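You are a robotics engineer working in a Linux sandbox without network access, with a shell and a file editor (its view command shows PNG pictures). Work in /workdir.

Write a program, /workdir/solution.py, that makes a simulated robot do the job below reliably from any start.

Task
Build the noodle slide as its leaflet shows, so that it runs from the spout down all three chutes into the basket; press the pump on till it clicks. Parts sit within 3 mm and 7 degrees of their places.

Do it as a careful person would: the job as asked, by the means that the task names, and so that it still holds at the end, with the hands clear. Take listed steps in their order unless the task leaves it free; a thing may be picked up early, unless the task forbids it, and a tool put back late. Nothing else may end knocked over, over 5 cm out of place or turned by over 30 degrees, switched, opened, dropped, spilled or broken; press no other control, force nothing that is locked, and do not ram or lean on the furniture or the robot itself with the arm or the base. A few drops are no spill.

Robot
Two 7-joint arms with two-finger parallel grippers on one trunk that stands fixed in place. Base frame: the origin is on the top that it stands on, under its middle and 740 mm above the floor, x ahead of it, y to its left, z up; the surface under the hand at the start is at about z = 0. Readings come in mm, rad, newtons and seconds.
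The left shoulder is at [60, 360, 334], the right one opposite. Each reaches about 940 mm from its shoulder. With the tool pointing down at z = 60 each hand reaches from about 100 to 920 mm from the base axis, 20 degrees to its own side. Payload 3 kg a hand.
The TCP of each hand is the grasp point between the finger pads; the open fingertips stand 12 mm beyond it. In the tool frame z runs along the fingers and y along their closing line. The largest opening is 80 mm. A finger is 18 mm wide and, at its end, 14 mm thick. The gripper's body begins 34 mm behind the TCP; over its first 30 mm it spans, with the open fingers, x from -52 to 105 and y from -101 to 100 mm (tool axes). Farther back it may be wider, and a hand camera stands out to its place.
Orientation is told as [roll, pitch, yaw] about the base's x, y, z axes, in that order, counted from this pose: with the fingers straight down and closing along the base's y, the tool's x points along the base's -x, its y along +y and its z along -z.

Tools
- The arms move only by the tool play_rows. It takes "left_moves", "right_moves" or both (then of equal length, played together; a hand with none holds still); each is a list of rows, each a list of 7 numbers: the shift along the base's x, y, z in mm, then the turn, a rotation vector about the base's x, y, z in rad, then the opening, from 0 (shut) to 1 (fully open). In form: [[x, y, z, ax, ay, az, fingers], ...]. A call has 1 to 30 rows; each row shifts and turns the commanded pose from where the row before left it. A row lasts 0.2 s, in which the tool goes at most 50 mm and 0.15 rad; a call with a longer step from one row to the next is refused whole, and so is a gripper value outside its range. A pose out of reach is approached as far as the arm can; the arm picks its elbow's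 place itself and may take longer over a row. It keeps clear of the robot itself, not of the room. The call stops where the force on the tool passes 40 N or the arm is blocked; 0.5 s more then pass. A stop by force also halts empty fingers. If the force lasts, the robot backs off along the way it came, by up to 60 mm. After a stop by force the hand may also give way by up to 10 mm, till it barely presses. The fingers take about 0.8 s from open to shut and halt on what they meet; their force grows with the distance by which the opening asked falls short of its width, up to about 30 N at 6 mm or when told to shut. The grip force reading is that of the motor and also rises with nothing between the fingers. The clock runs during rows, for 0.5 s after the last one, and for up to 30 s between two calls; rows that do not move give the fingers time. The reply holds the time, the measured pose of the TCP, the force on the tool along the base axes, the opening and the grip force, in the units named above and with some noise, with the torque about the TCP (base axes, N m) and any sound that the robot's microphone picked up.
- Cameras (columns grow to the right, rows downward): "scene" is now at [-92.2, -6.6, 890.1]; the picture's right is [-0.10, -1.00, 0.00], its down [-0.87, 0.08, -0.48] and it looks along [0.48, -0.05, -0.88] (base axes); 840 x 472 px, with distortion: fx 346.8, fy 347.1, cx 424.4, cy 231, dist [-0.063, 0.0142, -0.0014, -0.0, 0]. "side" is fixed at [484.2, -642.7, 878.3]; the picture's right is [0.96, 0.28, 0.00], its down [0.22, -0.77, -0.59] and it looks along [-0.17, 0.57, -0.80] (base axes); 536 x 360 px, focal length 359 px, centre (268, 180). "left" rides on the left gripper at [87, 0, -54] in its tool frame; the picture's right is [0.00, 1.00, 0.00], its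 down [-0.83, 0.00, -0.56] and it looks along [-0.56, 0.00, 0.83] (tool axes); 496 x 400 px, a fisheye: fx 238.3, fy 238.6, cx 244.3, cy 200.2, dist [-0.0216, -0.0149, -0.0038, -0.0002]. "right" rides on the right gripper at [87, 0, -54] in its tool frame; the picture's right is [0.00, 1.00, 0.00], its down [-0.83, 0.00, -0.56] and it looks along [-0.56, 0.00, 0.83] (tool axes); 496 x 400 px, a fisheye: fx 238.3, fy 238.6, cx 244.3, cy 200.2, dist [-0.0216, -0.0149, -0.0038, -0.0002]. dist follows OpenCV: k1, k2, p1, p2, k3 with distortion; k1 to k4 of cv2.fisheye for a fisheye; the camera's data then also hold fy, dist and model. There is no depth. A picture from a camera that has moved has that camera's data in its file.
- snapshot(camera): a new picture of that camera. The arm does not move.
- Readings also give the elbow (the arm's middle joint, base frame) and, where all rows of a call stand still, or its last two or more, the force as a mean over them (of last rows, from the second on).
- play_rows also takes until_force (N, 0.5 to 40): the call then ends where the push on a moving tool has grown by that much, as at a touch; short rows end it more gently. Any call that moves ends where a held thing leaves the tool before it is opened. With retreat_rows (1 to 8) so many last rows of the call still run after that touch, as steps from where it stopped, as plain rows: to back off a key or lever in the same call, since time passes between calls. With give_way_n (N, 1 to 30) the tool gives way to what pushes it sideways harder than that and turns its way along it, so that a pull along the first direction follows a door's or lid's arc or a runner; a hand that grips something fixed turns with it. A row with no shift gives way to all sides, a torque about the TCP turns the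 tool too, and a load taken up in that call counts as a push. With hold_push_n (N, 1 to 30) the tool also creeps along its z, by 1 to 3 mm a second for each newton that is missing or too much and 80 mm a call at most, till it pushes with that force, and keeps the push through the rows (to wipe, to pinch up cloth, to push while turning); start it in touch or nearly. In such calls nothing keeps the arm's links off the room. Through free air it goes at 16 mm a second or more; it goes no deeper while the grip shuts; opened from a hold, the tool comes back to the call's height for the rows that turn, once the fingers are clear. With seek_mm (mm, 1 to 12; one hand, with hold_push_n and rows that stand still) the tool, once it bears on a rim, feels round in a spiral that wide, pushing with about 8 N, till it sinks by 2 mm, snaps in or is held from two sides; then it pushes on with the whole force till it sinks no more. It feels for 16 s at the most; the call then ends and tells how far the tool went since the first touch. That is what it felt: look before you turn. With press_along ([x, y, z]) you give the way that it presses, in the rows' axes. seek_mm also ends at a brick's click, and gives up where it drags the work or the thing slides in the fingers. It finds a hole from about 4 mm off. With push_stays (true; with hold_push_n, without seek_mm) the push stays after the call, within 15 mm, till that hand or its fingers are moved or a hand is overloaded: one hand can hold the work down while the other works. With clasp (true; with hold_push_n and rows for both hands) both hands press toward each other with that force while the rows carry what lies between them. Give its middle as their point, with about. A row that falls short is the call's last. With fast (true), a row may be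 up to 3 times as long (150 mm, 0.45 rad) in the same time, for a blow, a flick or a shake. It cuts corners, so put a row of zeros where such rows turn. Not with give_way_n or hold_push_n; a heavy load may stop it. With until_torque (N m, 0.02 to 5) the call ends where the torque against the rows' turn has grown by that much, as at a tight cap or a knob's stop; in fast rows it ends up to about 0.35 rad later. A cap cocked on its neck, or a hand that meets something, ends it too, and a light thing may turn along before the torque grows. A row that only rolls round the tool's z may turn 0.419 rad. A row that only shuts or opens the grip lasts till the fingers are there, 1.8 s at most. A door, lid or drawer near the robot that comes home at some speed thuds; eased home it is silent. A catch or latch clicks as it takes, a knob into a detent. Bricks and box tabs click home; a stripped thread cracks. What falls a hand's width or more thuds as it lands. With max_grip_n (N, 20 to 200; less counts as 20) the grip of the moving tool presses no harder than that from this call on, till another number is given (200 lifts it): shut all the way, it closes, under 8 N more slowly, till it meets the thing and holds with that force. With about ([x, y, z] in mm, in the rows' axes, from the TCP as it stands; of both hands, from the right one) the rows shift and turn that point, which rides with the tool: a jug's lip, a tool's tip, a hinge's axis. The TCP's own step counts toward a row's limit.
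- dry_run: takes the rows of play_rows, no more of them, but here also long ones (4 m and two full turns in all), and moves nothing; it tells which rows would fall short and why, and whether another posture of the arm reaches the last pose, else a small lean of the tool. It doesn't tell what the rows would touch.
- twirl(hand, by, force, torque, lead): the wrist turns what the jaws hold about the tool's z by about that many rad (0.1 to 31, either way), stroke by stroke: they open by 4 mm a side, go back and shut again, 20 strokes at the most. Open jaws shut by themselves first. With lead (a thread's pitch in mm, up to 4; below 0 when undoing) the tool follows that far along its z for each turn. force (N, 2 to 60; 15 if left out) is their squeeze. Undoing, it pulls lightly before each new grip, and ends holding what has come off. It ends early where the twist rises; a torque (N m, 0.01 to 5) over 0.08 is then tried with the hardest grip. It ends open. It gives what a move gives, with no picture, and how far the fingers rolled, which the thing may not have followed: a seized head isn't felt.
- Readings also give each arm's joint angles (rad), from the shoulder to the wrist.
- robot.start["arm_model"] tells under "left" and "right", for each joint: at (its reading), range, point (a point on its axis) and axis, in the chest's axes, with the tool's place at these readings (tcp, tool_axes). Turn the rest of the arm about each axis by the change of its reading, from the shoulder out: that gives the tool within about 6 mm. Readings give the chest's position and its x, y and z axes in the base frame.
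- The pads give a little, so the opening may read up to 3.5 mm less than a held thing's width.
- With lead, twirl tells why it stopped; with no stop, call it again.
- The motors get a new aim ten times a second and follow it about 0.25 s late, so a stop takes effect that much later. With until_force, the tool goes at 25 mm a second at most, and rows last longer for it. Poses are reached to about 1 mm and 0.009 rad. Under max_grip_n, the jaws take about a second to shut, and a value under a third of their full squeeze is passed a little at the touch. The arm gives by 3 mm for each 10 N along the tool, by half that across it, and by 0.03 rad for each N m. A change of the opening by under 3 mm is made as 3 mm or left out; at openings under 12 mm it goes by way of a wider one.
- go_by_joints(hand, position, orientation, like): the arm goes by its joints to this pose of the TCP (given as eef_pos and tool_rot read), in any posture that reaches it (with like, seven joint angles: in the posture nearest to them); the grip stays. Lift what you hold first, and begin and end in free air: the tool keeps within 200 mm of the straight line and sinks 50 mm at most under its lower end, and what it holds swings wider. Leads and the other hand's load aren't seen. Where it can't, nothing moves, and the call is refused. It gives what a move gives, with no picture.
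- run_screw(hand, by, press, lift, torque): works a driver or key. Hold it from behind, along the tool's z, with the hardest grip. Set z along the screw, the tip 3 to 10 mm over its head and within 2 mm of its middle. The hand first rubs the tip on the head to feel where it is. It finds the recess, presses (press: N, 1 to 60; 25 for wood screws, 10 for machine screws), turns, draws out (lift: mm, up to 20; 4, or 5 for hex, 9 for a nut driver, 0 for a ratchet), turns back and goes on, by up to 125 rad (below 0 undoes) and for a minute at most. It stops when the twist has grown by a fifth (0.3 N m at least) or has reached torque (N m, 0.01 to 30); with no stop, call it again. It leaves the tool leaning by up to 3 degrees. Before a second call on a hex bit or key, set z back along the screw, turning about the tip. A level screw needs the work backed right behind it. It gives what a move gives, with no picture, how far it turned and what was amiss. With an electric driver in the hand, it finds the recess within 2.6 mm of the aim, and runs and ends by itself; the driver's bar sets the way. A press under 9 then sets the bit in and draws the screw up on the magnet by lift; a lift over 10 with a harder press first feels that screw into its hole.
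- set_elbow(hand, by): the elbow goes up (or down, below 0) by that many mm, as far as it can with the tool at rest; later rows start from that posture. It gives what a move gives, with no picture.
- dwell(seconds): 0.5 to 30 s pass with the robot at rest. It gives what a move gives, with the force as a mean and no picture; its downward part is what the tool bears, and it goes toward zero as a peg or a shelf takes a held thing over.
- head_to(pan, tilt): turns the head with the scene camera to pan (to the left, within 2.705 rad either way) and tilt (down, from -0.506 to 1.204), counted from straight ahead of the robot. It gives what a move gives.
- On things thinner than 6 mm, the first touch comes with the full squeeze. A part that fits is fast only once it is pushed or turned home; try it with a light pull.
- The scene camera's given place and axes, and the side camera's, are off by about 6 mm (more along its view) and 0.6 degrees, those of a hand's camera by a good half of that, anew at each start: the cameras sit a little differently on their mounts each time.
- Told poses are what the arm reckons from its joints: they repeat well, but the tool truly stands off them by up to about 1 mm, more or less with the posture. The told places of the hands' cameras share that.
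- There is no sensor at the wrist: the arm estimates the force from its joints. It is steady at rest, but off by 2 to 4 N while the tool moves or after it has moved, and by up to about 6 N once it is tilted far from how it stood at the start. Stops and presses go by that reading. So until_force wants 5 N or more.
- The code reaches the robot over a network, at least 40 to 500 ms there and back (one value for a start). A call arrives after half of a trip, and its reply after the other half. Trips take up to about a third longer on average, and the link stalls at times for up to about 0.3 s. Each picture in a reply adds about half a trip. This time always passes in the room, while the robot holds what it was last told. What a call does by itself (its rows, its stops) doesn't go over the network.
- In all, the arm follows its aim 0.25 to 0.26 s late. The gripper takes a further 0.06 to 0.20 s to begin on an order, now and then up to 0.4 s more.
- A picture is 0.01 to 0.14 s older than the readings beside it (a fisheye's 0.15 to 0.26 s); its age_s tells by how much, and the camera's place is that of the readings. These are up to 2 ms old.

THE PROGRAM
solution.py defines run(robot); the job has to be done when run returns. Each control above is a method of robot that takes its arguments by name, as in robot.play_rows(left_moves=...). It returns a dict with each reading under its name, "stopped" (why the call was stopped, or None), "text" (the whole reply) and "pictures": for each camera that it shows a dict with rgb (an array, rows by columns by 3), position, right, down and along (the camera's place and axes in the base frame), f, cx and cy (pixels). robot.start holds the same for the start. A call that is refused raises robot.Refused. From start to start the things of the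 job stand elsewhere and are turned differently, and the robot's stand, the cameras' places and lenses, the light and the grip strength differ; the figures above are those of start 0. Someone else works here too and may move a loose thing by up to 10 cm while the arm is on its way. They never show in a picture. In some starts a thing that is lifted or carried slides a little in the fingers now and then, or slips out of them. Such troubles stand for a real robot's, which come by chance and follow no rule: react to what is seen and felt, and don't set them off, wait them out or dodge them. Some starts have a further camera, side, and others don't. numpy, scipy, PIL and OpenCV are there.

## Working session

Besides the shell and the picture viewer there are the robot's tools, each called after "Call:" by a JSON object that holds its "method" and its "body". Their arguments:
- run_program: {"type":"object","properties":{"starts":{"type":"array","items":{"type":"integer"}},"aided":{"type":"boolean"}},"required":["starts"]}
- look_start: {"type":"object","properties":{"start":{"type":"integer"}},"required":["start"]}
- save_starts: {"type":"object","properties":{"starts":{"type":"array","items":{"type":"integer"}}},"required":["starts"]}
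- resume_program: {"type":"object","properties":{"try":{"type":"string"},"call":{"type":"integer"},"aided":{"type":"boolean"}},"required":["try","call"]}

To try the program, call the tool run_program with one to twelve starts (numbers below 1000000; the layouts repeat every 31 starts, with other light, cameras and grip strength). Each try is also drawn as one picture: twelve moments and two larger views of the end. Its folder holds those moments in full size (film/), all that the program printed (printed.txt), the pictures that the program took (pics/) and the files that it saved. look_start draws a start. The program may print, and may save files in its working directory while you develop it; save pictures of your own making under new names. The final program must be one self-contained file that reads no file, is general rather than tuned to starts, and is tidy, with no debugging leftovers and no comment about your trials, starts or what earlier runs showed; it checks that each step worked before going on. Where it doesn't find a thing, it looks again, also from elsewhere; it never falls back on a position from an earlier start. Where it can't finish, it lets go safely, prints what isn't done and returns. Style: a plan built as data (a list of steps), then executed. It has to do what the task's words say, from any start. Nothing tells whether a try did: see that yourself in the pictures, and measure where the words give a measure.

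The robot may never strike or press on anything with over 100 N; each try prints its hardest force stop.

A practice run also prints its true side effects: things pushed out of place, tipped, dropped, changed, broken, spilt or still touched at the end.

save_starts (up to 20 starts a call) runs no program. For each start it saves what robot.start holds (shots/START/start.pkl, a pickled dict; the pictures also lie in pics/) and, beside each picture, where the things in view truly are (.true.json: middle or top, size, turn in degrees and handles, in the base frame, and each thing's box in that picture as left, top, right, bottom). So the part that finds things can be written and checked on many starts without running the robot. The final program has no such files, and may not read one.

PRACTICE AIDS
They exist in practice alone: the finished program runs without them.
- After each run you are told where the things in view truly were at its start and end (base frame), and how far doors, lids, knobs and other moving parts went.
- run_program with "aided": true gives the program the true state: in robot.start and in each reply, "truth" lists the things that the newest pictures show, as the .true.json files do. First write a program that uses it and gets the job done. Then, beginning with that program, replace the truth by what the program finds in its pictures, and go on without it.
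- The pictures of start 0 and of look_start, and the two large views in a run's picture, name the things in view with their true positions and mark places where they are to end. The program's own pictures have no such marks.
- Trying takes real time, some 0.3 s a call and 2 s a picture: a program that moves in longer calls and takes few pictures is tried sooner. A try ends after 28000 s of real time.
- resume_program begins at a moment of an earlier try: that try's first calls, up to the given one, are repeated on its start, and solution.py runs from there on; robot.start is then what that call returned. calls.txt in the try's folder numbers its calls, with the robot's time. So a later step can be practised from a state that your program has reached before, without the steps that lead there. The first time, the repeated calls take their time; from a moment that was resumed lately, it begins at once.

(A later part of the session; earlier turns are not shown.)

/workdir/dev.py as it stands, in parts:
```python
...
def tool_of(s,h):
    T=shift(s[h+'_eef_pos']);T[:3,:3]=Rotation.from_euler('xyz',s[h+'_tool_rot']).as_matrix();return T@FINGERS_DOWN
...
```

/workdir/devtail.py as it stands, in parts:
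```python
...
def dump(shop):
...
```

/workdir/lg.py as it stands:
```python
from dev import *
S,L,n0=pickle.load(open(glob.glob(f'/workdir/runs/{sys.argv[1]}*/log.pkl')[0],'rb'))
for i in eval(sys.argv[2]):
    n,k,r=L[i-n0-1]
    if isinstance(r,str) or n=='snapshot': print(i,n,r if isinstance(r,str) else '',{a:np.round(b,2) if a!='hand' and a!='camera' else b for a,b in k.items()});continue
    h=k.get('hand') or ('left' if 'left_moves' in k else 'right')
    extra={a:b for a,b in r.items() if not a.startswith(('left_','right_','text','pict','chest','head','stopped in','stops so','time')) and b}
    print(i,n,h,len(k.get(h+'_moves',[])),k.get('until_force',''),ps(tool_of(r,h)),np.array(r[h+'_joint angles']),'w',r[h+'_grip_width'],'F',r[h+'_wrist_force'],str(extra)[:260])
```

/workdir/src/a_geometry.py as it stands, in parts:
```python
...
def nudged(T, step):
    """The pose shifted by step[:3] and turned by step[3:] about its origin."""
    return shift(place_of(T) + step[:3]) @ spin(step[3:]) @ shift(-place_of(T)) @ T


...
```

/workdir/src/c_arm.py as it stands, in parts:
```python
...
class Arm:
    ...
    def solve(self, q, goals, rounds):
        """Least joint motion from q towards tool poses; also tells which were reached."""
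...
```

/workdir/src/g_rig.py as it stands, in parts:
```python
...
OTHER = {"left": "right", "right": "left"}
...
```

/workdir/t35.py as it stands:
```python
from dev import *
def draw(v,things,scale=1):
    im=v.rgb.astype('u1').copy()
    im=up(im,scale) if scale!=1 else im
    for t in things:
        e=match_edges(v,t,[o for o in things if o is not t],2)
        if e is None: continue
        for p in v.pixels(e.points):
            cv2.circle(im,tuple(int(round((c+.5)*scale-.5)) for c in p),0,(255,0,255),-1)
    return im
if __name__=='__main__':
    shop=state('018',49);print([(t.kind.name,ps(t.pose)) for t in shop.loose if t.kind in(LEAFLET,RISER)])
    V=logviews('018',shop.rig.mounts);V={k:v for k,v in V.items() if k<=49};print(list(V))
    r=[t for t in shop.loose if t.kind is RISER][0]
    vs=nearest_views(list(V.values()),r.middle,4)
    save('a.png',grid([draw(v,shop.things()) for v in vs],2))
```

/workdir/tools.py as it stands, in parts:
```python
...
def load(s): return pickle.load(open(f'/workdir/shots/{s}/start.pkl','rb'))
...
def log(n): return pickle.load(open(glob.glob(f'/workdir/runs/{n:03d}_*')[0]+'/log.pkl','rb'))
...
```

```bash
cd /workdir && export OMP_NUM_THREADS=1 OPENBLAS_NUM_THREADS=1; python lg.py 022_start93 "range(42,72)" | cut -c1-330; grep -v REFUSED runs/022_start93/notes.txt | awk '$1>=110' | cut -c1-160 | head -40
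```

```text
42 snapshot  {'camera': 'right'}
43 play_rows right 3  (340.7 -312.9 399.8 y-0.3 t33.9) [ 0.14 -0.46 -0.03  2.33  0.06  1.86  0.13] w 80.0 F [-2.3, 0.1, -0.9] {"right joints allow a turn about the tool's z of": [2.094, -5.061]}
44 go_by_joints right 0  (406.5 -357.5 399.2 y149.9 t3.9) [ 0.07 -0.72 -0.04  2.57 -0.06  1.24 -2.56] w 80.0 F [-1.8, 1.2, -0.9] {}
45 play_rows right 7  (406.7 -356.8 254.7 y149.9 t4.2) [ 0.05 -0.56 -0.03  2.85 -0.08  0.8  -2.54] w 80.0 F [-1.0, 0.8, -0.4] {"right joints allow a turn about the tool's z of": [5.411, -1.92]}
46 snapshot  {'camera': 'right'}
47 play_rows right 2  (406.8 -356.8 254.8 y149.9 t4.2) [ 0.05 -0.56 -0.04  2.85 -0.08  0.8  -2.54] w 68.0 F [-0.8, 1.0, -0.1] {"right joints allow a turn about the tool's z of": [5.411, -1.92]}
48 play_rows right 5  (406.4 -356.9 400.4 y149.9 t4.3) [ 0.07 -0.72 -0.03  2.56 -0.07  1.24 -2.56] w 68.0 F [-0.1, 0.8, -0.2] {"right joints allow a turn about the tool's z of": [5.76, -2.094]}
49 go_by_joints right 0  (368.5 -279.4 399.6 y-120.2 t0.2) [ 2.48  1.03 -2.49  2.54  0.55  1.53  1.78] w 68.0 F [0.3, 1.1, -0.9] {}
50 play_rows right 11  (367.7 -279.2 114.5 y-120.3 t0.3) [ 2.18  0.92 -1.59  2.86  1.33  0.96  1.49] w 68.0 F [-0.1, 1.6, -0.7] {"right joints allow a turn about the tool's z of": [0.524, -5.76]}
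51 snapshot  {'camera': 'right'}
52 play_rows right 2  (367.4 -279.7 103.4 y-120.3 t0.2) [ 2.15  0.91 -1.54  2.85  1.39  0.93  1.46] w 68.0 F [-0.7, 1.4, 0.2] {"right joints allow a turn about the tool's z of": [0.524, -5.76]}
53 play_rows right 13 10 (368.4 -279.8 42.7 y-120.3 t0.3) [ 1.93  0.91 -1.24  2.78  1.6   0.85  1.35] w 68.0 F [-0.2, 0.8, 1.0] {"right joints allow a turn about the tool's z of": [0.698, -4.538]}
54 play_rows right 2  (368.2 -279.7 42.6 y-120.3 t0.3) [ 1.93  0.91 -1.24  2.78  1.6   0.85  1.35] w 51.5 F [-0.4, 0.9, 1.3] {"right joints allow a turn about the tool's z of": [0.698, -4.538]}
55 play_rows right 12 15 (368.0 -279.9 97.8 y-120.3 t0.3) [ 2.12  0.89 -1.51  2.85  1.38  0.91  1.46] w 51.5 F [-0.3, 1.3, -1.8] {"right joints allow a turn about the tool's z of": [0.524, -5.76]}
56 snapshot  {'camera': 'right'}
57 play_rows right 9  (368.5 -280.4 400.6 y-120.3 t0.3) [ 2.32  1.14 -2.41  2.52  0.65  1.63  1.67] w 51.5 F [-1.0, 0.9, -1.9] {"right joints allow a turn about the tool's z of": [0.349, -5.585]}
58 go_by_joints REFUSED it found no way there; nothing moved {'hand': 'right', 'position': array([ 380., -450.,  450.]), 'orientation': array([0., 0., 0.]), 'like': array([-0.27, -0.72, -0.  ,  2.42, -0.  ,  1.44, -0.27])}
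59 go_by_joints REFUSED it found no way there; nothing moved {'hand': 'right', 'position': array([ 343.85, -376.14,  450.  ]), 'orientation': array([-0.7 ,  0.64, -1.39]), 'like': array([ 0.78, -0.46, -0.85,  2.12,  0.12,  2.15,  1.3 ])}
60 play_rows right 4  (373.8 -364.8 424.6 y-120.3 t0.3) [ 2.21  1.03 -2.52  2.49  0.52  1.59  1.52] w 51.5 F [-1.0, 0.5, -0.5] {"right joints allow a turn about the tool's z of": [1.047, -5.411]}
61 go_by_joints REFUSED it found no way there; nothing moved {'hand': 'right', 'position': array([ 380., -450.,  450.]), 'orientation': array([0., 0., 0.]), 'like': array([-0.27, -0.72, -0.  ,  2.42, -0.  ,  1.44, -0.27])}
62 go_by_joints right 0  (363.8 -441.4 450.1 y-100.9 t35.7) [ 1.65  0.7  -2.21  2.08  0.24  2.08  0.97] w 51.5 F [-1.4, 0.7, -1.1] {}
63 go_by_joints REFUSED it found no way there; nothing moved {'hand': 'right', 'position': array([ 380., -450.,  450.]), 'orientation': array([0., 0., 0.]), 'like': array([-0.27, -0.72, -0.  ,  2.42, -0.  ,  1.44, -0.27])}
64 go_by_joints REFUSED it found no way there; nothing moved {'hand': 'right', 'position': array([ 374.14, -470.36,  450.  ]), 'orientation': array([-0.25,  0.85, -0.91]), 'like': array([ 0.77, -0.33, -1.07,  1.95,  0.05,  2.17,  0.66])}
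65 play_rows right 2  (371.4 -445.6 449.7 y-101.1 t35.6) [ 1.62  0.68 -2.19  2.06  0.24  2.07  0.98] w 51.5 F [-1.9, -0.3, 0.1] {"right joints allow a turn about the tool's z of": [2.094, -5.061]}
66 go_by_joints REFUSED it found no way there; nothing moved {'hand': 'right', 'position': array([ 380., -450.,  450.]), 'orientation': array([0., 0., 0.]), 'like': array([-0.27, -0.72, -0.  ,  2.42, -0.  ,  1.44, -0.27])}
67 go_by_joints right 0  (378.3 -474.4 449.7 y-92.8 t43.2) [ 1.47  0.5  -2.05  1.96  0.16  2.15  0.86] w 51.5 F [-0.7, 1.5, -2.0] {}
68 go_by_joints REFUSED it found no way there; nothing moved {'hand': 'right', 'position': array([ 380., -450.,  450.]), 'orientation': array([0., 0., 0.]), 'like': array([-0.27, -0.72, -0.  ,  2.42, -0.  ,  1.44, -0.27])}
69 go_by_joints REFUSED it found no way there; nothing moved {'hand': 'right', 'position': array([ 382.07, -500.73,  450.  ]), 'orientation': array([-0.6 ,  0.73, -1.32]), 'like': array([ 0.95, -0.23, -1.3 ,  1.85,  0.  ,  2.24,  0.84])}
70 play_rows right 2  (378.4 -467.8 449.5 y-92.8 t43.3) [ 1.48  0.52 -2.05  1.96  0.18  2.16  0.86] w 51.5 F [-2.3, -0.2, -0.7] {"right joints allow a turn about the tool's z of": [2.443, -4.887]}
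71 go_by_joints REFUSED it found no way there; nothing moved {'hand': 'right', 'position': array([ 380., -450.,  450.]), 'orientation': array([0., 0., 0.]), 'like': array([-0.27, -0.72, -0.  ,  2.42, -0.  ,  1.44, -0.27])}
123 TROUBLE the right hand does not get to its resting place
140 TROUBLE the right hand does not get to its resting place
157 TROUBLE the right hand does not get to its resting place
174 TROUBLE the right hand does not get to its resting place
191 TROUBLE the right hand does not get to its resting place
208    basin seen <-0.0 0.1 -0.2|-0.1 -0.0 0.0> 0.39
208 STEP fit dish (red post) 0
210 deliver right (279.6 238.0 41.3 y106.3 t2.2)
211 aside (280.0 237.9 8.1 y-133.1 t0.0)
215    stop: stopped in row 13 (right hand): the force on the tool changed by as much as was asked; the
215    lowered [-0.3 -0.3 2.2 0.0 0.1 -0.3] [0.0 1.6 1.3]
227    sound: heard thud, thud
233    basin seen <0.3 0.3 0.1|0.0 -0.1 0.0> 0.44
233 search [370.0 -2.3] dish
245    basin seen <-0.0 -0.3 -0.2|0.0 0.1 0.0> 0.38
245 search [220.0 -282.3] dish
262    basin seen <0.2 -0.5 -0.3|0.0 0.1 -0.2> 0.37
262 dish (371.7 30.6 36.1 y-114.9 t82.4) 0.25 2
262 effort 1
262 pick right (371.7 30.6 36.1 y-114.9 t82.4) (370.6 25.6 38.8 y77.5 t7.6) 90.00
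268    loose seen <-2.1 0.6 -1.2|0.6 1.3 0.7> 0.14 2.00
268 TROUBLE the dish is not where it was
281    basin seen <-0.5 0.4 0.4|-0.0 -0.1 0.2> 0.35
281 search [368.0 14.1] dish
293    basin seen <0.5 -0.1 -0.2|-0.0 -0.0 0.0> 0.39
293 search [220.0 -282.1] dish
310    basin seen <0.2 -0.6 -0.2|0.1 0.1 -0.0> 0.37
310 dish (371.5 30.7 35.9 y-99.7 t82.4) 0.24 2
310 STEP fit dish (red post) 0
310 effort 1
310 pick right (371.5 30.7 35.9 y-99.7 t82.4) (370.4 25.6 38.6 y77.9 t7.6) 90.00
315    loose seen <-2.1 1.2 -0.9|0.4 0.7 0.5> 0.15 2.04
315 TROUBLE the dish is not where it was
328    basin seen <-0.7 0.4 0.4|-0.1 -0.0 -0.0> 0.35
328 search [367.9 14.1] dish
340    basin seen <0.2 0.4 -0.2|0.0 -0.0 0.0> 0.39
340 search [220.0 -282.1] dish
357    basin seen <-0.1 -0.4 -0.3|0.1 0.1 -0.0> 0.38
357 dish (371.7 31.7 35.7 y-116.3 t81.9) 0.27 2
357 STEP fit dish (red post) 0
```

```bash
cd /workdir && export OMP_NUM_THREADS=1 OPENBLAS_NUM_THREADS=1; grep -v REFUSED runs/022_start94/notes.txt | awk '$1>=85' | cut -c1-160 | head -20;  python lg.py 022_start94 "range(88,102)" | cut -c1-400
```

```text
85    held seen <-0.5 0.8 -0.5|2.8 1.2 0.3> 0.27 24
85 deliver right (309.8 147.9 47.5 y-27.2 t16.0)
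87    held seen <0.3 -0.2 -0.3|-0.0 -0.3 0.1> 0.23 108
87    basin seen <0.4 -1.0 0.1|0.0 -0.1 0.2> 0.30
90    stop: stopped in row 13 (right hand): the force on the tool changed by as much as was asked; the
90    lowered [0.6 -0.3 1.1 -0.2 -0.0 -0.1] [0.2 -1.5 -0.1]
93    basin seen <0.0 -0.3 0.1|0.0 0.0 -0.0> 0.30
93    placed <-0.2 -0.5 0.0|0.7 0.3 -0.3> 0.30
93 STEP fit pump (black post) 0
93 effort 4
93 pick right (402.6 -241.4 29.3 y-134.7 t90.0) (373.7 -271.8 31.1 y46.5 t30.0) 60.00
98    loose seen <0.6 -3.2 -0.5|0.6 -0.1 3.9> 0.25 3.55
98 TROUBLE the pump is not where it was
98    blind climb right (349.2 -297.1 92.4 y46.6 t30.0) [-0.2 -0.1 0.5 3.0 2.1 0.4 -2.6]
99 TROUBLE the right hand can't get up
99    blind climb right (349.9 -297.3 279.7 y46.6 t30.0) [0.9 -0.7 -0.7 2.7 2.9 -0.6 -3.5]
100 TROUBLE the right hand can't get up
100    blind climb right (349.8 -296.8 281.2 y46.6 t30.1) [0.9 -0.7 -0.7 2.7 2.9 -0.6 -3.5]
101 TROUBLE the right hand can't get up
101    blind climb right (349.5 -296.9 282.2 y46.1 t30.5) [0.9 -0.7 -0.7 2.7 2.9 -0.6 -3.5]
88 play_rows right 4  (308.9 147.9 64.4 y-26.9 t15.7) [ 1.11  0.48 -0.02  2.32 -0.18  0.07  1.75] w 4.8 F [0.8, -0.6, -1.4] {"right joints allow a turn about the tool's z of": [1.396, -6.109]}
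89 play_rows right 2  (309.1 146.8 64.4 y-27.0 t15.7) [ 1.11  0.48 -0.02  2.32 -0.18  0.07  1.75] w 4.8 F [0.8, 0.3, -1.2] {"right joints allow a turn about the tool's z of": [1.396, -6.109]}
90 play_rows right 14 7 (309.6 147.1 48.4 y-26.9 t15.7) [ 1.12  0.53 -0.03  2.31 -0.18  0.04  1.75] w 4.8 F [0.2, -1.5, -0.1] {'stopped': "stopped in row 13 (right hand): the force on the tool changed by as much as was asked; the commanded pose now lies on the row's line, as far along as the tool got", "right joints allow a turn about the tool's z of": [1.396, -6.109]}
91 play_rows right 2  (309.6 147.1 48.3 y-26.9 t15.7) [ 1.12  0.53 -0.03  2.31 -0.18  0.04  1.75] w 18.9 F [0.3, -1.1, -0.4] {"right joints allow a turn about the tool's z of": [1.396, -6.109]}
92 play_rows right 9  (299.4 131.2 115.6 y-26.9 t15.9) [ 1.14  0.31 -0.03  2.42 -0.1   0.14  1.68] w 18.9 F [0.6, -0.1, -1.4] {"right joints allow a turn about the tool's z of": [1.222, -6.109]}
93 snapshot  {'camera': 'right'}
94 play_rows right 2  (299.5 131.3 115.5 y-26.9 t15.9) [ 1.14  0.31 -0.03  2.41 -0.1   0.14  1.68] w 47.7 F [0.3, -0.2, -1.4] {"right joints allow a turn about the tool's z of": [1.222, -6.109]}
95 play_rows right 9  (299.6 130.5 399.8 y-26.9 t15.9) [ 1.09 -0.19  0.03  2.19 -0.03  0.87  1.61] w 47.7 F [0.5, -0.5, -0.7] {"right joints allow a turn about the tool's z of": [0.524, -5.411]}
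96 go_by_joints right 0  (486.4 -267.9 399.3 y46.6 t30.0) [-0.38 -0.65  0.44  2.57  0.81  0.93 -1.2 ] w 47.7 F [-0.2, 0.5, -1.8] {}
97 play_rows right 13  (349.2 -297.1 92.4 y46.6 t30.0) [-0.21 -0.1   0.5   2.95  2.13  0.35 -2.6 ] w 47.7 F [-0.2, -1.1, -1.7] {"right joints allow a turn about the tool's z of": [4.712, -1.047]}
98 snapshot  {'camera': 'right'}
99 play_rows right 9  (349.9 -297.3 279.7 y46.6 t30.0) [ 0.95 -0.67 -0.74  2.65  2.85 -0.57 -3.53] w 47.7 F [-0.1, -0.6, -1.8] {'right hand out of reach, approached as far as the arm can': 'row 6 (row 6: joint 5, 6 at its end (1 is at the shoulder); short by 18.0 mm and 0.0 rad)', "right joints allow a turn about the tool's z of": [5.585, -0.175]}
100 play_rows right 4  (349.8 -296.8 281.2 y46.6 t30.1) [ 0.94 -0.68 -0.74  2.65  2.85 -0.58 -3.52] w 47.7 F [0.2, -1.5, -1.1] {'right hand out of reach, approached as far as the arm can': 'row 1 (row 1: joint 5, 6 at its end (1 is at the shoulder); short by 29.0 mm and 0.0 rad)', "right joints allow a turn about the tool's z of": [5.585, -0.175]}
101 play_rows right 4  (349.5 -296.9 282.2 y46.1 t30.5) [ 0.93 -0.68 -0.72  2.66  2.85 -0.57 -3.51] w 47.7 F [0.3, -1.2, -1.0] {'right hand out of reach, approached as far as the arm can': 'row 1 (row 1: joint 5, 6 at its end (1 is at the shoulder); short by 28.0 mm and 0.0 rad)', "right joints allow a turn about the tool's z of": [5.585, -0.175]}
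```

```bash
cd /workdir && export OMP_NUM_THREADS=1 OPENBLAS_NUM_THREADS=1; python lg.py 022_start93 "range(205,230)" | cut -c1-200; cat pv.py u8.py; ls runs/022_start93/film
```

```text
205 play_rows left 17  (367.8 54.5 205.1 y-90.1 t3.9) [ 0.83 -0.11 -0.03  2.56 -0.07  0.75 -0.72] w 80.0 F [-1.3, -0.9, -1.6] {"left joints allow a turn about the tool's z of": [2.967, -2.793]}
206 snapshot  {'camera': 'left'}
207 play_rows left 17  (423.8 -3.4 204.9 y-179.8 t4.3) [ 0.82  0.07 -0.02  2.37 -0.09  0.66 -2.28] w 80.0 F [-1.7, 1.2, -2.2] {"left joints allow a turn about the tool's z of": [1.222, -4.363]}
208 snapshot  {'camera': 'left'}
209 play_rows left 6  (423.4 -2.5 400.7 y-179.8 t4.3) [ 0.92 -0.18 -0.1   2.1  -0.08  1.17 -2.3 ] w 80.0 F [0.0, -0.5, -2.0] {"left joints allow a turn about the tool's z of": [1.396, -4.363]}
210 go_by_joints left 0  (379.7 450.0 450.2 y-0.1 t0.1) [-0.27 -0.72 -0.01  2.43 -0.    1.44 -0.27] w 80.0 F [0.8, 0.0, -0.4] {}
211 play_rows right 30  (278.5 238.0 78.7 y106.5 t2.3) [ 0.75  0.69  0.49  1.88 -0.51  0.65 -0.31] w 51.0 F [-0.6, 0.5, -0.4] {"right joints allow a turn about the tool's z of": [2.967, -3.665]}
212 play_rows right 4  (279.7 238.0 58.5 y106.5 t2.3) [ 0.77  0.73  0.46  1.87 -0.53  0.62 -0.3 ] w 51.0 F [-0.9, 0.2, -0.3] {"right joints allow a turn about the tool's z of": [3.142, -3.665]}
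213 play_rows right 2  (279.8 238.0 58.4 y106.1 t1.9) [ 0.78  0.73  0.46  1.86 -0.53  0.64 -0.29] w 51.0 F [-0.9, 1.6, 0.1] {"right joints allow a turn about the tool's z of": [2.967, -3.665]}
214 play_rows right 2  (279.6 237.9 58.2 y106.1 t2.3) [ 0.77  0.73  0.46  1.87 -0.53  0.62 -0.29] w 51.0 F [-0.3, 2.3, 0.4] {"right joints allow a turn about the tool's z of": [3.142, -3.665]}
215 play_rows right 21 7 (279.3 237.7 43.5 y106.1 t2.2) [ 0.78  0.76  0.45  1.86 -0.55  0.6  -0.28] w 51.0 F [0.0, 1.6, 1.3] {'stopped': "stopped in row 13 (right hand): the force on the tool changed 
216 play_rows right 2  (279.3 237.7 43.3 y106.1 t2.3) [ 0.78  0.76  0.45  1.86 -0.55  0.6  -0.28] w 67.0 F [0.2, 1.6, 0.5] {"right joints allow a turn about the tool's z of": [3.142, -3.665]}
217 play_rows right 8  (277.6 234.6 112.9 y106.1 t2.3) [ 0.72  0.61  0.52  1.91 -0.46  0.7  -0.33] w 67.0 F [-0.1, 1.0, -2.5] {"right joints allow a turn about the tool's z of": [2.967, -3.665]}
218 play_rows right 9  (278.4 234.1 400.7 y106.5 t2.5) [ 0.6   0.26  0.7   1.64 -0.18  1.27 -0.53] w 67.0 F [-0.6, 0.5, -2.1] {"right joints allow a turn about the tool's z of": [2.618, -3.491]}
219 go_by_joints right 0  (379.6 -450.3 449.7 y-0.1 t0.3) [-0.27 -0.72 -0.    2.42  0.    1.44 -0.27] w 67.0 F [-0.8, 0.8, -1.5] {}
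220 play_rows left 17  (277.4 156.7 237.3 y89.9 t3.9) [-0.08 -1.03  0.9   2.92  0.89  1.16  1.64] w 80.0 F [1.3, 1.1, 0.5] {"left joints allow a turn about the tool's z of": [6.283, -0.524]}
221 snapshot  {'camera': 'left'}
222 play_rows left 5  (277.1 156.9 400.0 y89.8 t3.9) [-0.14 -1.12  0.59  2.61  0.59  1.56  1.71] w 80.0 F [-0.1, -0.3, -1.5] {"left joints allow a turn about the tool's z of": [6.283, -0.698]}
223 go_by_joints left 0  (345.3 273.9 400.1 y-150.2 t4.0) [-0.27 -0.99  0.44  2.64  0.34  1.39 -2.68] w 80.0 F [0.2, -1.9, -1.1] {}
224 play_rows left 7  (345.4 274.3 237.4 y-149.6 t4.0) [-0.22 -0.83  0.64  2.97  0.52  0.92 -2.68] w 80.0 F [0.5, 0.3, -0.3] {"left joints allow a turn about the tool's z of": [2.094, -4.189]}
225 snapshot  {'camera': 'left'}
226 play_rows left 5  (345.4 273.7 399.6 y-149.7 t4.0) [-0.28 -0.99  0.44  2.64  0.34  1.39 -2.67] w 80.0 F [-0.1, 0.2, -2.9] {"left joints allow a turn about the tool's z of": [2.443, -2.094]}
227 go_by_joints left 0  (295.7 224.5 400.2 y-29.9 t28.9) [ 0.5  -0.56  0.02  2.4   0.    1.81 -0.01] w 80.0 F [-0.6, -1.6, 0.6] {'heard': 'thud, thud'}
228 play_rows left 7  (295.5 223.7 249.9 y-29.9 t28.9) [ 0.49 -0.42  0.03  2.68  0.01  1.38 -0.01] w 80.0 F [-0.6, -0.7, -1.0] {"left joints allow a turn about the tool's z of": [4.712, -2.793]}
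229 snapshot  {'camera': 'left'}
from dev import *
V=logviews(sys.argv[1]);I=eval(sys.argv[2]) if len(sys.argv)>2 else [];f=float(sys.argv[3]) if len(sys.argv)>3 else 1
if not I: print(list(V));sys.exit()
ims=[]
for i in I:
    im=up(V[i].rgb.astype('u1')[::-1,::-1][:,30:-30].copy(),f);cv2.putText(im,str(i),(3,18),0,.6,(255,255,0),2);ims.append(im)
save('a.png',grid(ims,min(len(ims),int(1750/ims[0].shape[1]))))
from t35 import *
ims=[]
for run,C in eval(sys.argv[1]):
    V=logviews(run)
    for c in C:
        im=np.clip(V[c].rgb[110:360,130:360]*1.3,0,255).astype('u1');im=up(im,1.5);cv2.putText(im,run[9:]+' '+str(c),(3,18),0,.6,(255,255,0),2);ims.append(im)
save('a.png',grid(ims,5))
00_0s.png
01_36s.png
02_78s.png
03_151s.png
04_216s.png
05_304s.png
06_432s.png
07_602s.png
08_833s.png
09_984s.png
10_1153s.png
11_1325s.png
```

```bash
cd /workdir && export OMP_NUM_THREADS=1 OPENBLAS_NUM_THREADS=1; python pv.py 022_start93 "[56,206,221,225,229]" 0.8; ls runs/022_start93/pics | head -30
```

```text
000_left.json
000_left.png
000_right.json
000_right.png
000_scene.json
000_scene.png
000_side.json
000_side.png
007_scene.json
007_scene.png
011_left.json
011_left.png
013_left.json
013_left.png
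016_left.json
016_left.png
019_left.json
019_left.png
024_left.json
024_left.png
027_left.json
027_left.png
032_left.json
032_left.png
039_right.json
039_right.png
042_right.json
042_right.png
044_right.json
044_right.png
```

View /workdir/tmp/a.png

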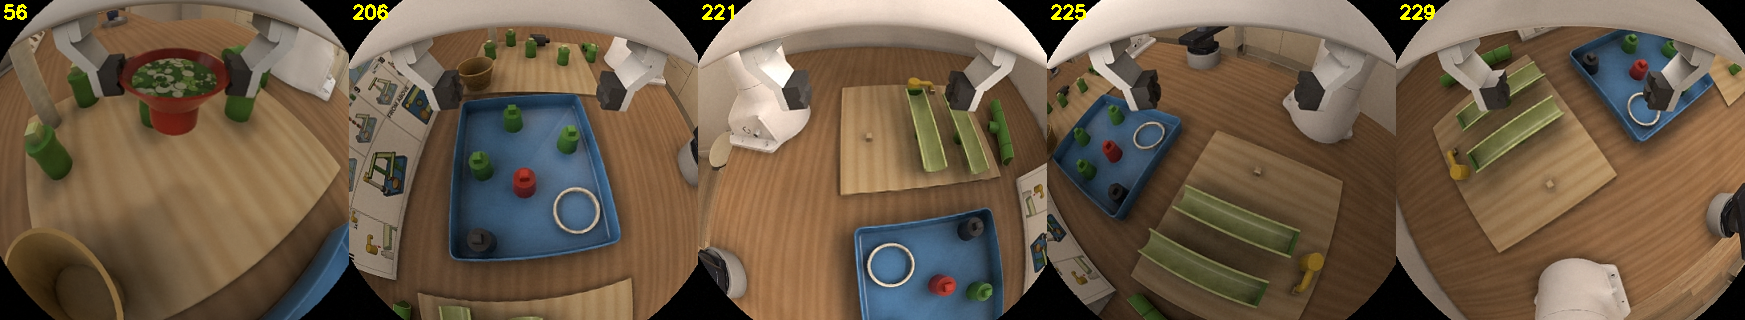

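```bash
cd /workdir && export OMP_NUM_THREADS=1 OPENBLAS_NUM_THREADS=1; cat > w1.py <<'EOF'
from dev import *
import os
D=[];G=[]
for f in sorted(glob.glob('runs/02*/log.pkl')+glob.glob('runs/01[5-9]*/log.pkl')):
    x=pickle.load(open(f,'rb'));S,L=x[:2];n0=x[2] if len(x)>2 else 0
    if n0: continue
    st=dict(S);run=f.split('/')[1]
    for i,(n,k,r) in enumerate(L,1):
        if n=='snapshot' or n=='dry_run': continue
        if n=='go_by_joints':
            h=k['hand'];G.append(dict(run=run,i=i,h=h,q0=np.array(st[h+'_joint angles']),T0=tool_of(st,h),like=np.array(k['like']),pos=k['position'],ori=k['orientation'],w=st[h+'_grip_width'],gf=st[h+'_gripper_force'],other=np.array(st[OTHER[h]+'_joint angles']),q1=None if isinstance(r,str) else np.array(r[h+'_joint angles']),msg=r if isinstance(r,str) else r['stopped']))
        if isinstance(r,str): continue
        if n=='play_rows':
            h='left' if 'left_moves' in k else 'right'
            D.append(dict(run=run,i=i,h=h,q0=np.array(st[h+'_joint angles']),T0=tool_of(st,h),rows=np.array(k[h+'_moves']),q1=np.array(r[h+'_joint angles']),T1=tool_of(r,h),stopped=r['stopped'],short=[v for a,v in r.items() if 'out of reach' in a],uf=k.get('until_force'),dt=r['time']-st['time'],other=np.array(st[OTHER[h]+'_joint angles'])))
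        st.update({a:b for a,b in r.items() if a!='pictures'})
pickle.dump((D,G),open('moves.pkl','wb'));print(len(D),len(G))
EOF
python w1.py; cat > w2.py <<'EOF'
from dev import *
D,G=pickle.load(open('moves.pkl','rb'))
A=ARMS['right'];print(A.low,A.high)
ok=[g for g in G if g['q1'] is not None and not g['msg']]
e=np.array([np.abs(g['q1']-g['like']).max() for g in ok]);print('jump err',len(e),np.percentile(e,[50,75,90,95,99,100]))
for g in sorted(ok,key=lambda g:-np.abs(g['q1']-g['like']).max())[:8]: print(g['run'],g['i'],g['like'],g['q1'])
bad=[g for g in G if g['q1'] is None and g['run']!='022_start93'];print('refused',len(bad))
for g in bad[:30]: print(g['run'],g['i'],g['h'],'held' if g['gf']>5 else '',g['q0'],g['like'],g['msg'][8:50])
E=[]
for d in D:
    if d['stopped'] or d['short'] or len(d['rows'])<5: continue
    A=ARMS[d['h']];T=d['T0'];q=d['q0']
    for row in d['rows']:
        T=nudged(T,row[:6]);q=A.solve(q,T,5)[0][0]
    E.append((np.abs(q-d['q1']).max(),d,q))
e=np.array([x[0] for x in E]);print('rows err',len(e),np.percentile(e,[50,75,90,95,99,100]))
for x,d,q in sorted(E,key=lambda x:-x[0])[:20]: print(d['run'],d['i'],d['h'],len(d['rows']),d['q0'],'->',d['q1'],'pred',q)
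EOF
python w2.py
```

```text
4283 977
[-2.86 -1.73 -2.86  0.1  -2.86 -0.58 -3.65] [2.86 1.73 2.86 3.04 2.86 3.12 2.08]
jump err 877 [0.01 0.03 0.07 0.12 0.23 0.32]
020_start44 35 [ 1.84  0.01 -0.75  1.89  0.07  1.22  1.94] [ 1.52  0.01 -0.43  1.89  0.07  1.22  1.94]
022_start99 488 [0.94 0.01 0.02 1.88 0.06 1.3  0.94] [0.63 0.   0.33 1.88 0.06 1.29 0.94]
021_start5 222 [ 0.93  0.04 -0.    1.89  0.    1.21  1.72] [ 0.65  0.04  0.28  1.89 -0.01  1.21  1.73]
022_start104 35 [ 1.82  0.01 -0.75  1.89  0.07  1.22  1.93] [ 1.54  0.01 -0.46  1.89  0.07  1.22  1.93]
020_start42 35 [ 1.82  0.03 -0.75  1.87  0.09  1.22  1.92] [ 1.57  0.03 -0.49  1.86  0.08  1.23  1.93]
021_start5 204 [ 0.93  0.04 -0.    1.89  0.    1.21 -2.99] [ 0.69  0.04  0.26  1.89 -0.01  1.21 -2.98]
020_start58 668 [-0.22 -0.04  0.03  1.94  0.07  1.26  1.36] [-0.47 -0.04  0.28  1.93  0.08  1.26  1.35]
022_start104 53 [ 1.26  0.07 -0.    1.8  -0.    1.27 -2.34] [ 1.03  0.07  0.24  1.8  -0.02  1.27 -2.33]
refused 11
018_start36 191 right  [-0.27 -0.72 -0.    2.42  0.    1.44 -0.27] [ 1.17  0.8   0.02  0.72  0.02  1.55 -0.5 ] it found no way there; nothing moved
020_start67 501 left held [-2.44  1.01  2.41  2.33 -0.61  1.66  0.19] [-0.44 -0.65  0.    2.38  0.    1.41 -0.44] it found no way there; nothing moved
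020_start67 503 left held [-2.44  1.01  2.41  2.33 -0.61  1.66  0.19] [-0.44 -0.65  0.    2.38  0.    1.41 -0.44] it found no way there; nothing moved
020_start67 505 left held [-2.42  1.03  2.4   2.33 -0.62  1.68  0.2 ] [-0.44 -0.65  0.    2.38  0.    1.41 -0.44] it found no way there; nothing moved
020_start67 507 left held [-2.42  1.03  2.4   2.33 -0.62  1.68  0.2 ] [-0.44 -0.65  0.    2.38  0.    1.41 -0.44] it found no way there; nothing moved
020_start67 509 left held [-2.4   1.04  2.4   2.32 -0.63  1.69  0.22] [-0.44 -0.65  0.    2.38  0.    1.41 -0.44] it found no way there; nothing moved
020_start67 511 left held [-2.4   1.04  2.4   2.32 -0.63  1.69  0.22] [-0.44 -0.65  0.    2.38  0.    1.41 -0.44] it found no way there; nothing moved
020_start67 513 left held [-2.39  1.05  2.39  2.32 -0.64  1.7   0.22] [-0.44 -0.65  0.    2.38  0.    1.41 -0.44] it found no way there; nothing moved
020_start67 515 left held [-2.39  1.05  2.4   2.32 -0.64  1.7   0.22] [-0.44 -0.65  0.    2.38  0.    1.41 -0.44] it found no way there; nothing moved
020_start67 517 left held [-2.39  1.05  2.39  2.33 -0.64  1.7   0.23] [-0.44 -0.65  0.    2.38  0.    1.41 -0.44] it found no way there; nothing moved
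020_start67 519 left held [-2.39  1.05  2.39  2.33 -0.64  1.7   0.23] [-0.44 -0.65  0.    2.38  0.    1.41 -0.44] it found no way there; nothing moved
rows err 2564 [0.01 0.02 0.04 0.05 0.14 2.01]
020_start67 499 left 30 [-2.38  0.25  1.6   2.9  -0.81  0.35 -3.25] -> [-2.44  1.01  2.41  2.33 -0.61  1.67  0.18] pred [-1.56 -0.99  0.72  2.33  0.59  1.65 -1.06]
022_start101 252 left 30 [-2.57  0.46  1.95  2.98 -0.93  0.98 -3.13] -> [-0.79  0.44  1.34  2.24 -0.18  1.18 -2.4 ] pred [-1.89 -0.15  2.39  2.24  0.33  1.21 -2.81]
018_start36 371 left 21 [ 1.24  0.43  0.05  1.74 -0.08  1.03 -0.77] -> [ 0.7   1.18  1.23  1.11 -1.11  1.41 -2.48] pred [ 1.08  0.83  0.38  1.16 -0.33  1.14 -2.73]
020_start58 509 left 17 [ 1.01  0.22  0.23  2.17 -0.01  0.62 -0.33] -> [ 0.54  1.25  1.2   1.44 -1.19  1.27 -1.34] pred [ 1.    0.81  0.41  1.5  -0.37  0.91 -1.66]
022_start101 248 left 14 [-2.32  0.54  1.76  2.9  -0.96  1.06 -3.05] -> [-2.37 -0.14  1.95  3.   -0.33  0.44 -3.51] pred [-2.    0.42  1.31  2.91 -1.13  0.84 -2.97]
020_start58 146 left 10 [ 1.13 -0.    0.03  1.93 -0.1   1.11  0.68] -> [ 0.81  0.6   0.58  1.66 -0.52  0.92  1.08] pred [ 1.24  0.53  0.07  1.68 -0.18  0.85  0.89]
018_start36 335 left 19 [ 1.21  0.19  0.11  2.2   0.03  0.62 -0.28] -> [ 0.72  1.2   0.91  1.17 -0.39  1.33 -1.94] pred [ 0.95  1.03  0.49  1.17  0.03  1.29 -2.13]
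022_start93 50 right 11 [ 2.48  1.03 -2.49  2.54  0.55  1.53  1.78] -> [ 2.18  0.92 -1.59  2.86  1.33  0.96  1.49] pred [ 2.24  0.51 -1.71  2.9   1.05  0.6   1.65]
020_start67 287 left 23 [ 0.76  0.01 -0.08  2.65 -0.01  0.49 -0.5 ] -> [ 0.75  0.84  0.64  1.61 -0.26  0.84 -1.48] pred [ 1.06  0.73  0.27  1.62  0.11  0.82 -1.7 ]
018_start36 353 left 14 [ 1.25  0.47  0.03  1.67 -0.08  1.05 -0.77] -> [ 0.72  1.    0.72  1.42 -0.11  1.06 -1.83] pred [ 0.94  0.89  0.42  1.41  0.2   1.06 -2.01]
018_start36 256 left 20 [ 0.42 -0.02  0.34  1.98 -0.11  1.18 -2.61] -> [ 0.78  0.88  0.82  1.29 -0.64  1.16 -3.1 ] pred [ 0.96  0.77  0.51  1.3  -0.38  1.1  -3.21]
018_start36 319 left 23 [-0.1  -0.03  0.78  2.64  0.06  0.53 -0.59] -> [ 0.53  1.09  1.04  1.59 -0.77  0.97 -1.16] pred [ 0.68  0.92  0.8   1.62 -0.47  0.86 -1.31]
018_start36 299 left 14 [ 0.53 -0.18  0.4   2.56 -0.01  0.69 -2.09] -> [ 0.77  0.79  0.62  1.64 -0.56  0.89 -0.18] pred [ 1.    0.71  0.35  1.66 -0.3   0.82 -0.32]
020_start58 511 left 11 [ 0.54  1.25  1.2   1.44 -1.19  1.27 -1.34] -> [ 0.03  1.16  1.88  1.7  -1.11  1.8  -1.35] pred [-0.05  0.89  1.73  1.72 -0.87  1.6  -1.46]
020_start42 371 left 7 [ 0.35 -0.85  0.23  2.62  0.24  1.33  2.03] -> [ 0.15 -0.71  0.59  2.93  0.57  0.87  1.81] pred [ 0.39 -0.64  0.33  2.95  0.35  0.8   1.98]
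022_start99 105 right 9 [-1.36 -0.38  1.87  1.71  0.43  1.31  2.  ] -> [-1.1  -0.5   1.72  2.19  0.71  0.95  1.77] pred [-1.2  -0.31  1.85  2.21  0.48  0.85  1.92]
022_start98 138 right 9 [-1.4  -0.39  1.92  1.68  0.44  1.32  2.01] -> [-1.13 -0.52  1.75  2.16  0.72  0.97  1.78] pred [-1.24 -0.33  1.9   2.18  0.49  0.86  1.93]
022_start102 290 right 10 [-1.74 -0.6   2.14  1.33  0.56  1.44  2.  ] -> [-1.13 -0.45  1.78  2.18  0.63  0.92  1.84] pred [-1.27 -0.27  1.95  2.2   0.41  0.84  1.99]
018_start36 375 left 13 [ 0.61 -0.18  0.46  2.18  0.66  0.94 -1.35] -> [ 0.77  0.69  0.61  2.03  0.17  0.17 -1.05] pred [ 0.86  0.66  0.53  2.01  0.38  0.19 -1.21]
020_start67 279 left 21 [ 1.22  0.66  0.03  1.74 -0.03  0.75 -0.27] -> [ 0.71  0.1  -0.04  2.65  0.01  0.38 -0.52] pred [ 0.91  0.11 -0.23  2.65  0.05  0.39 -0.55]
```

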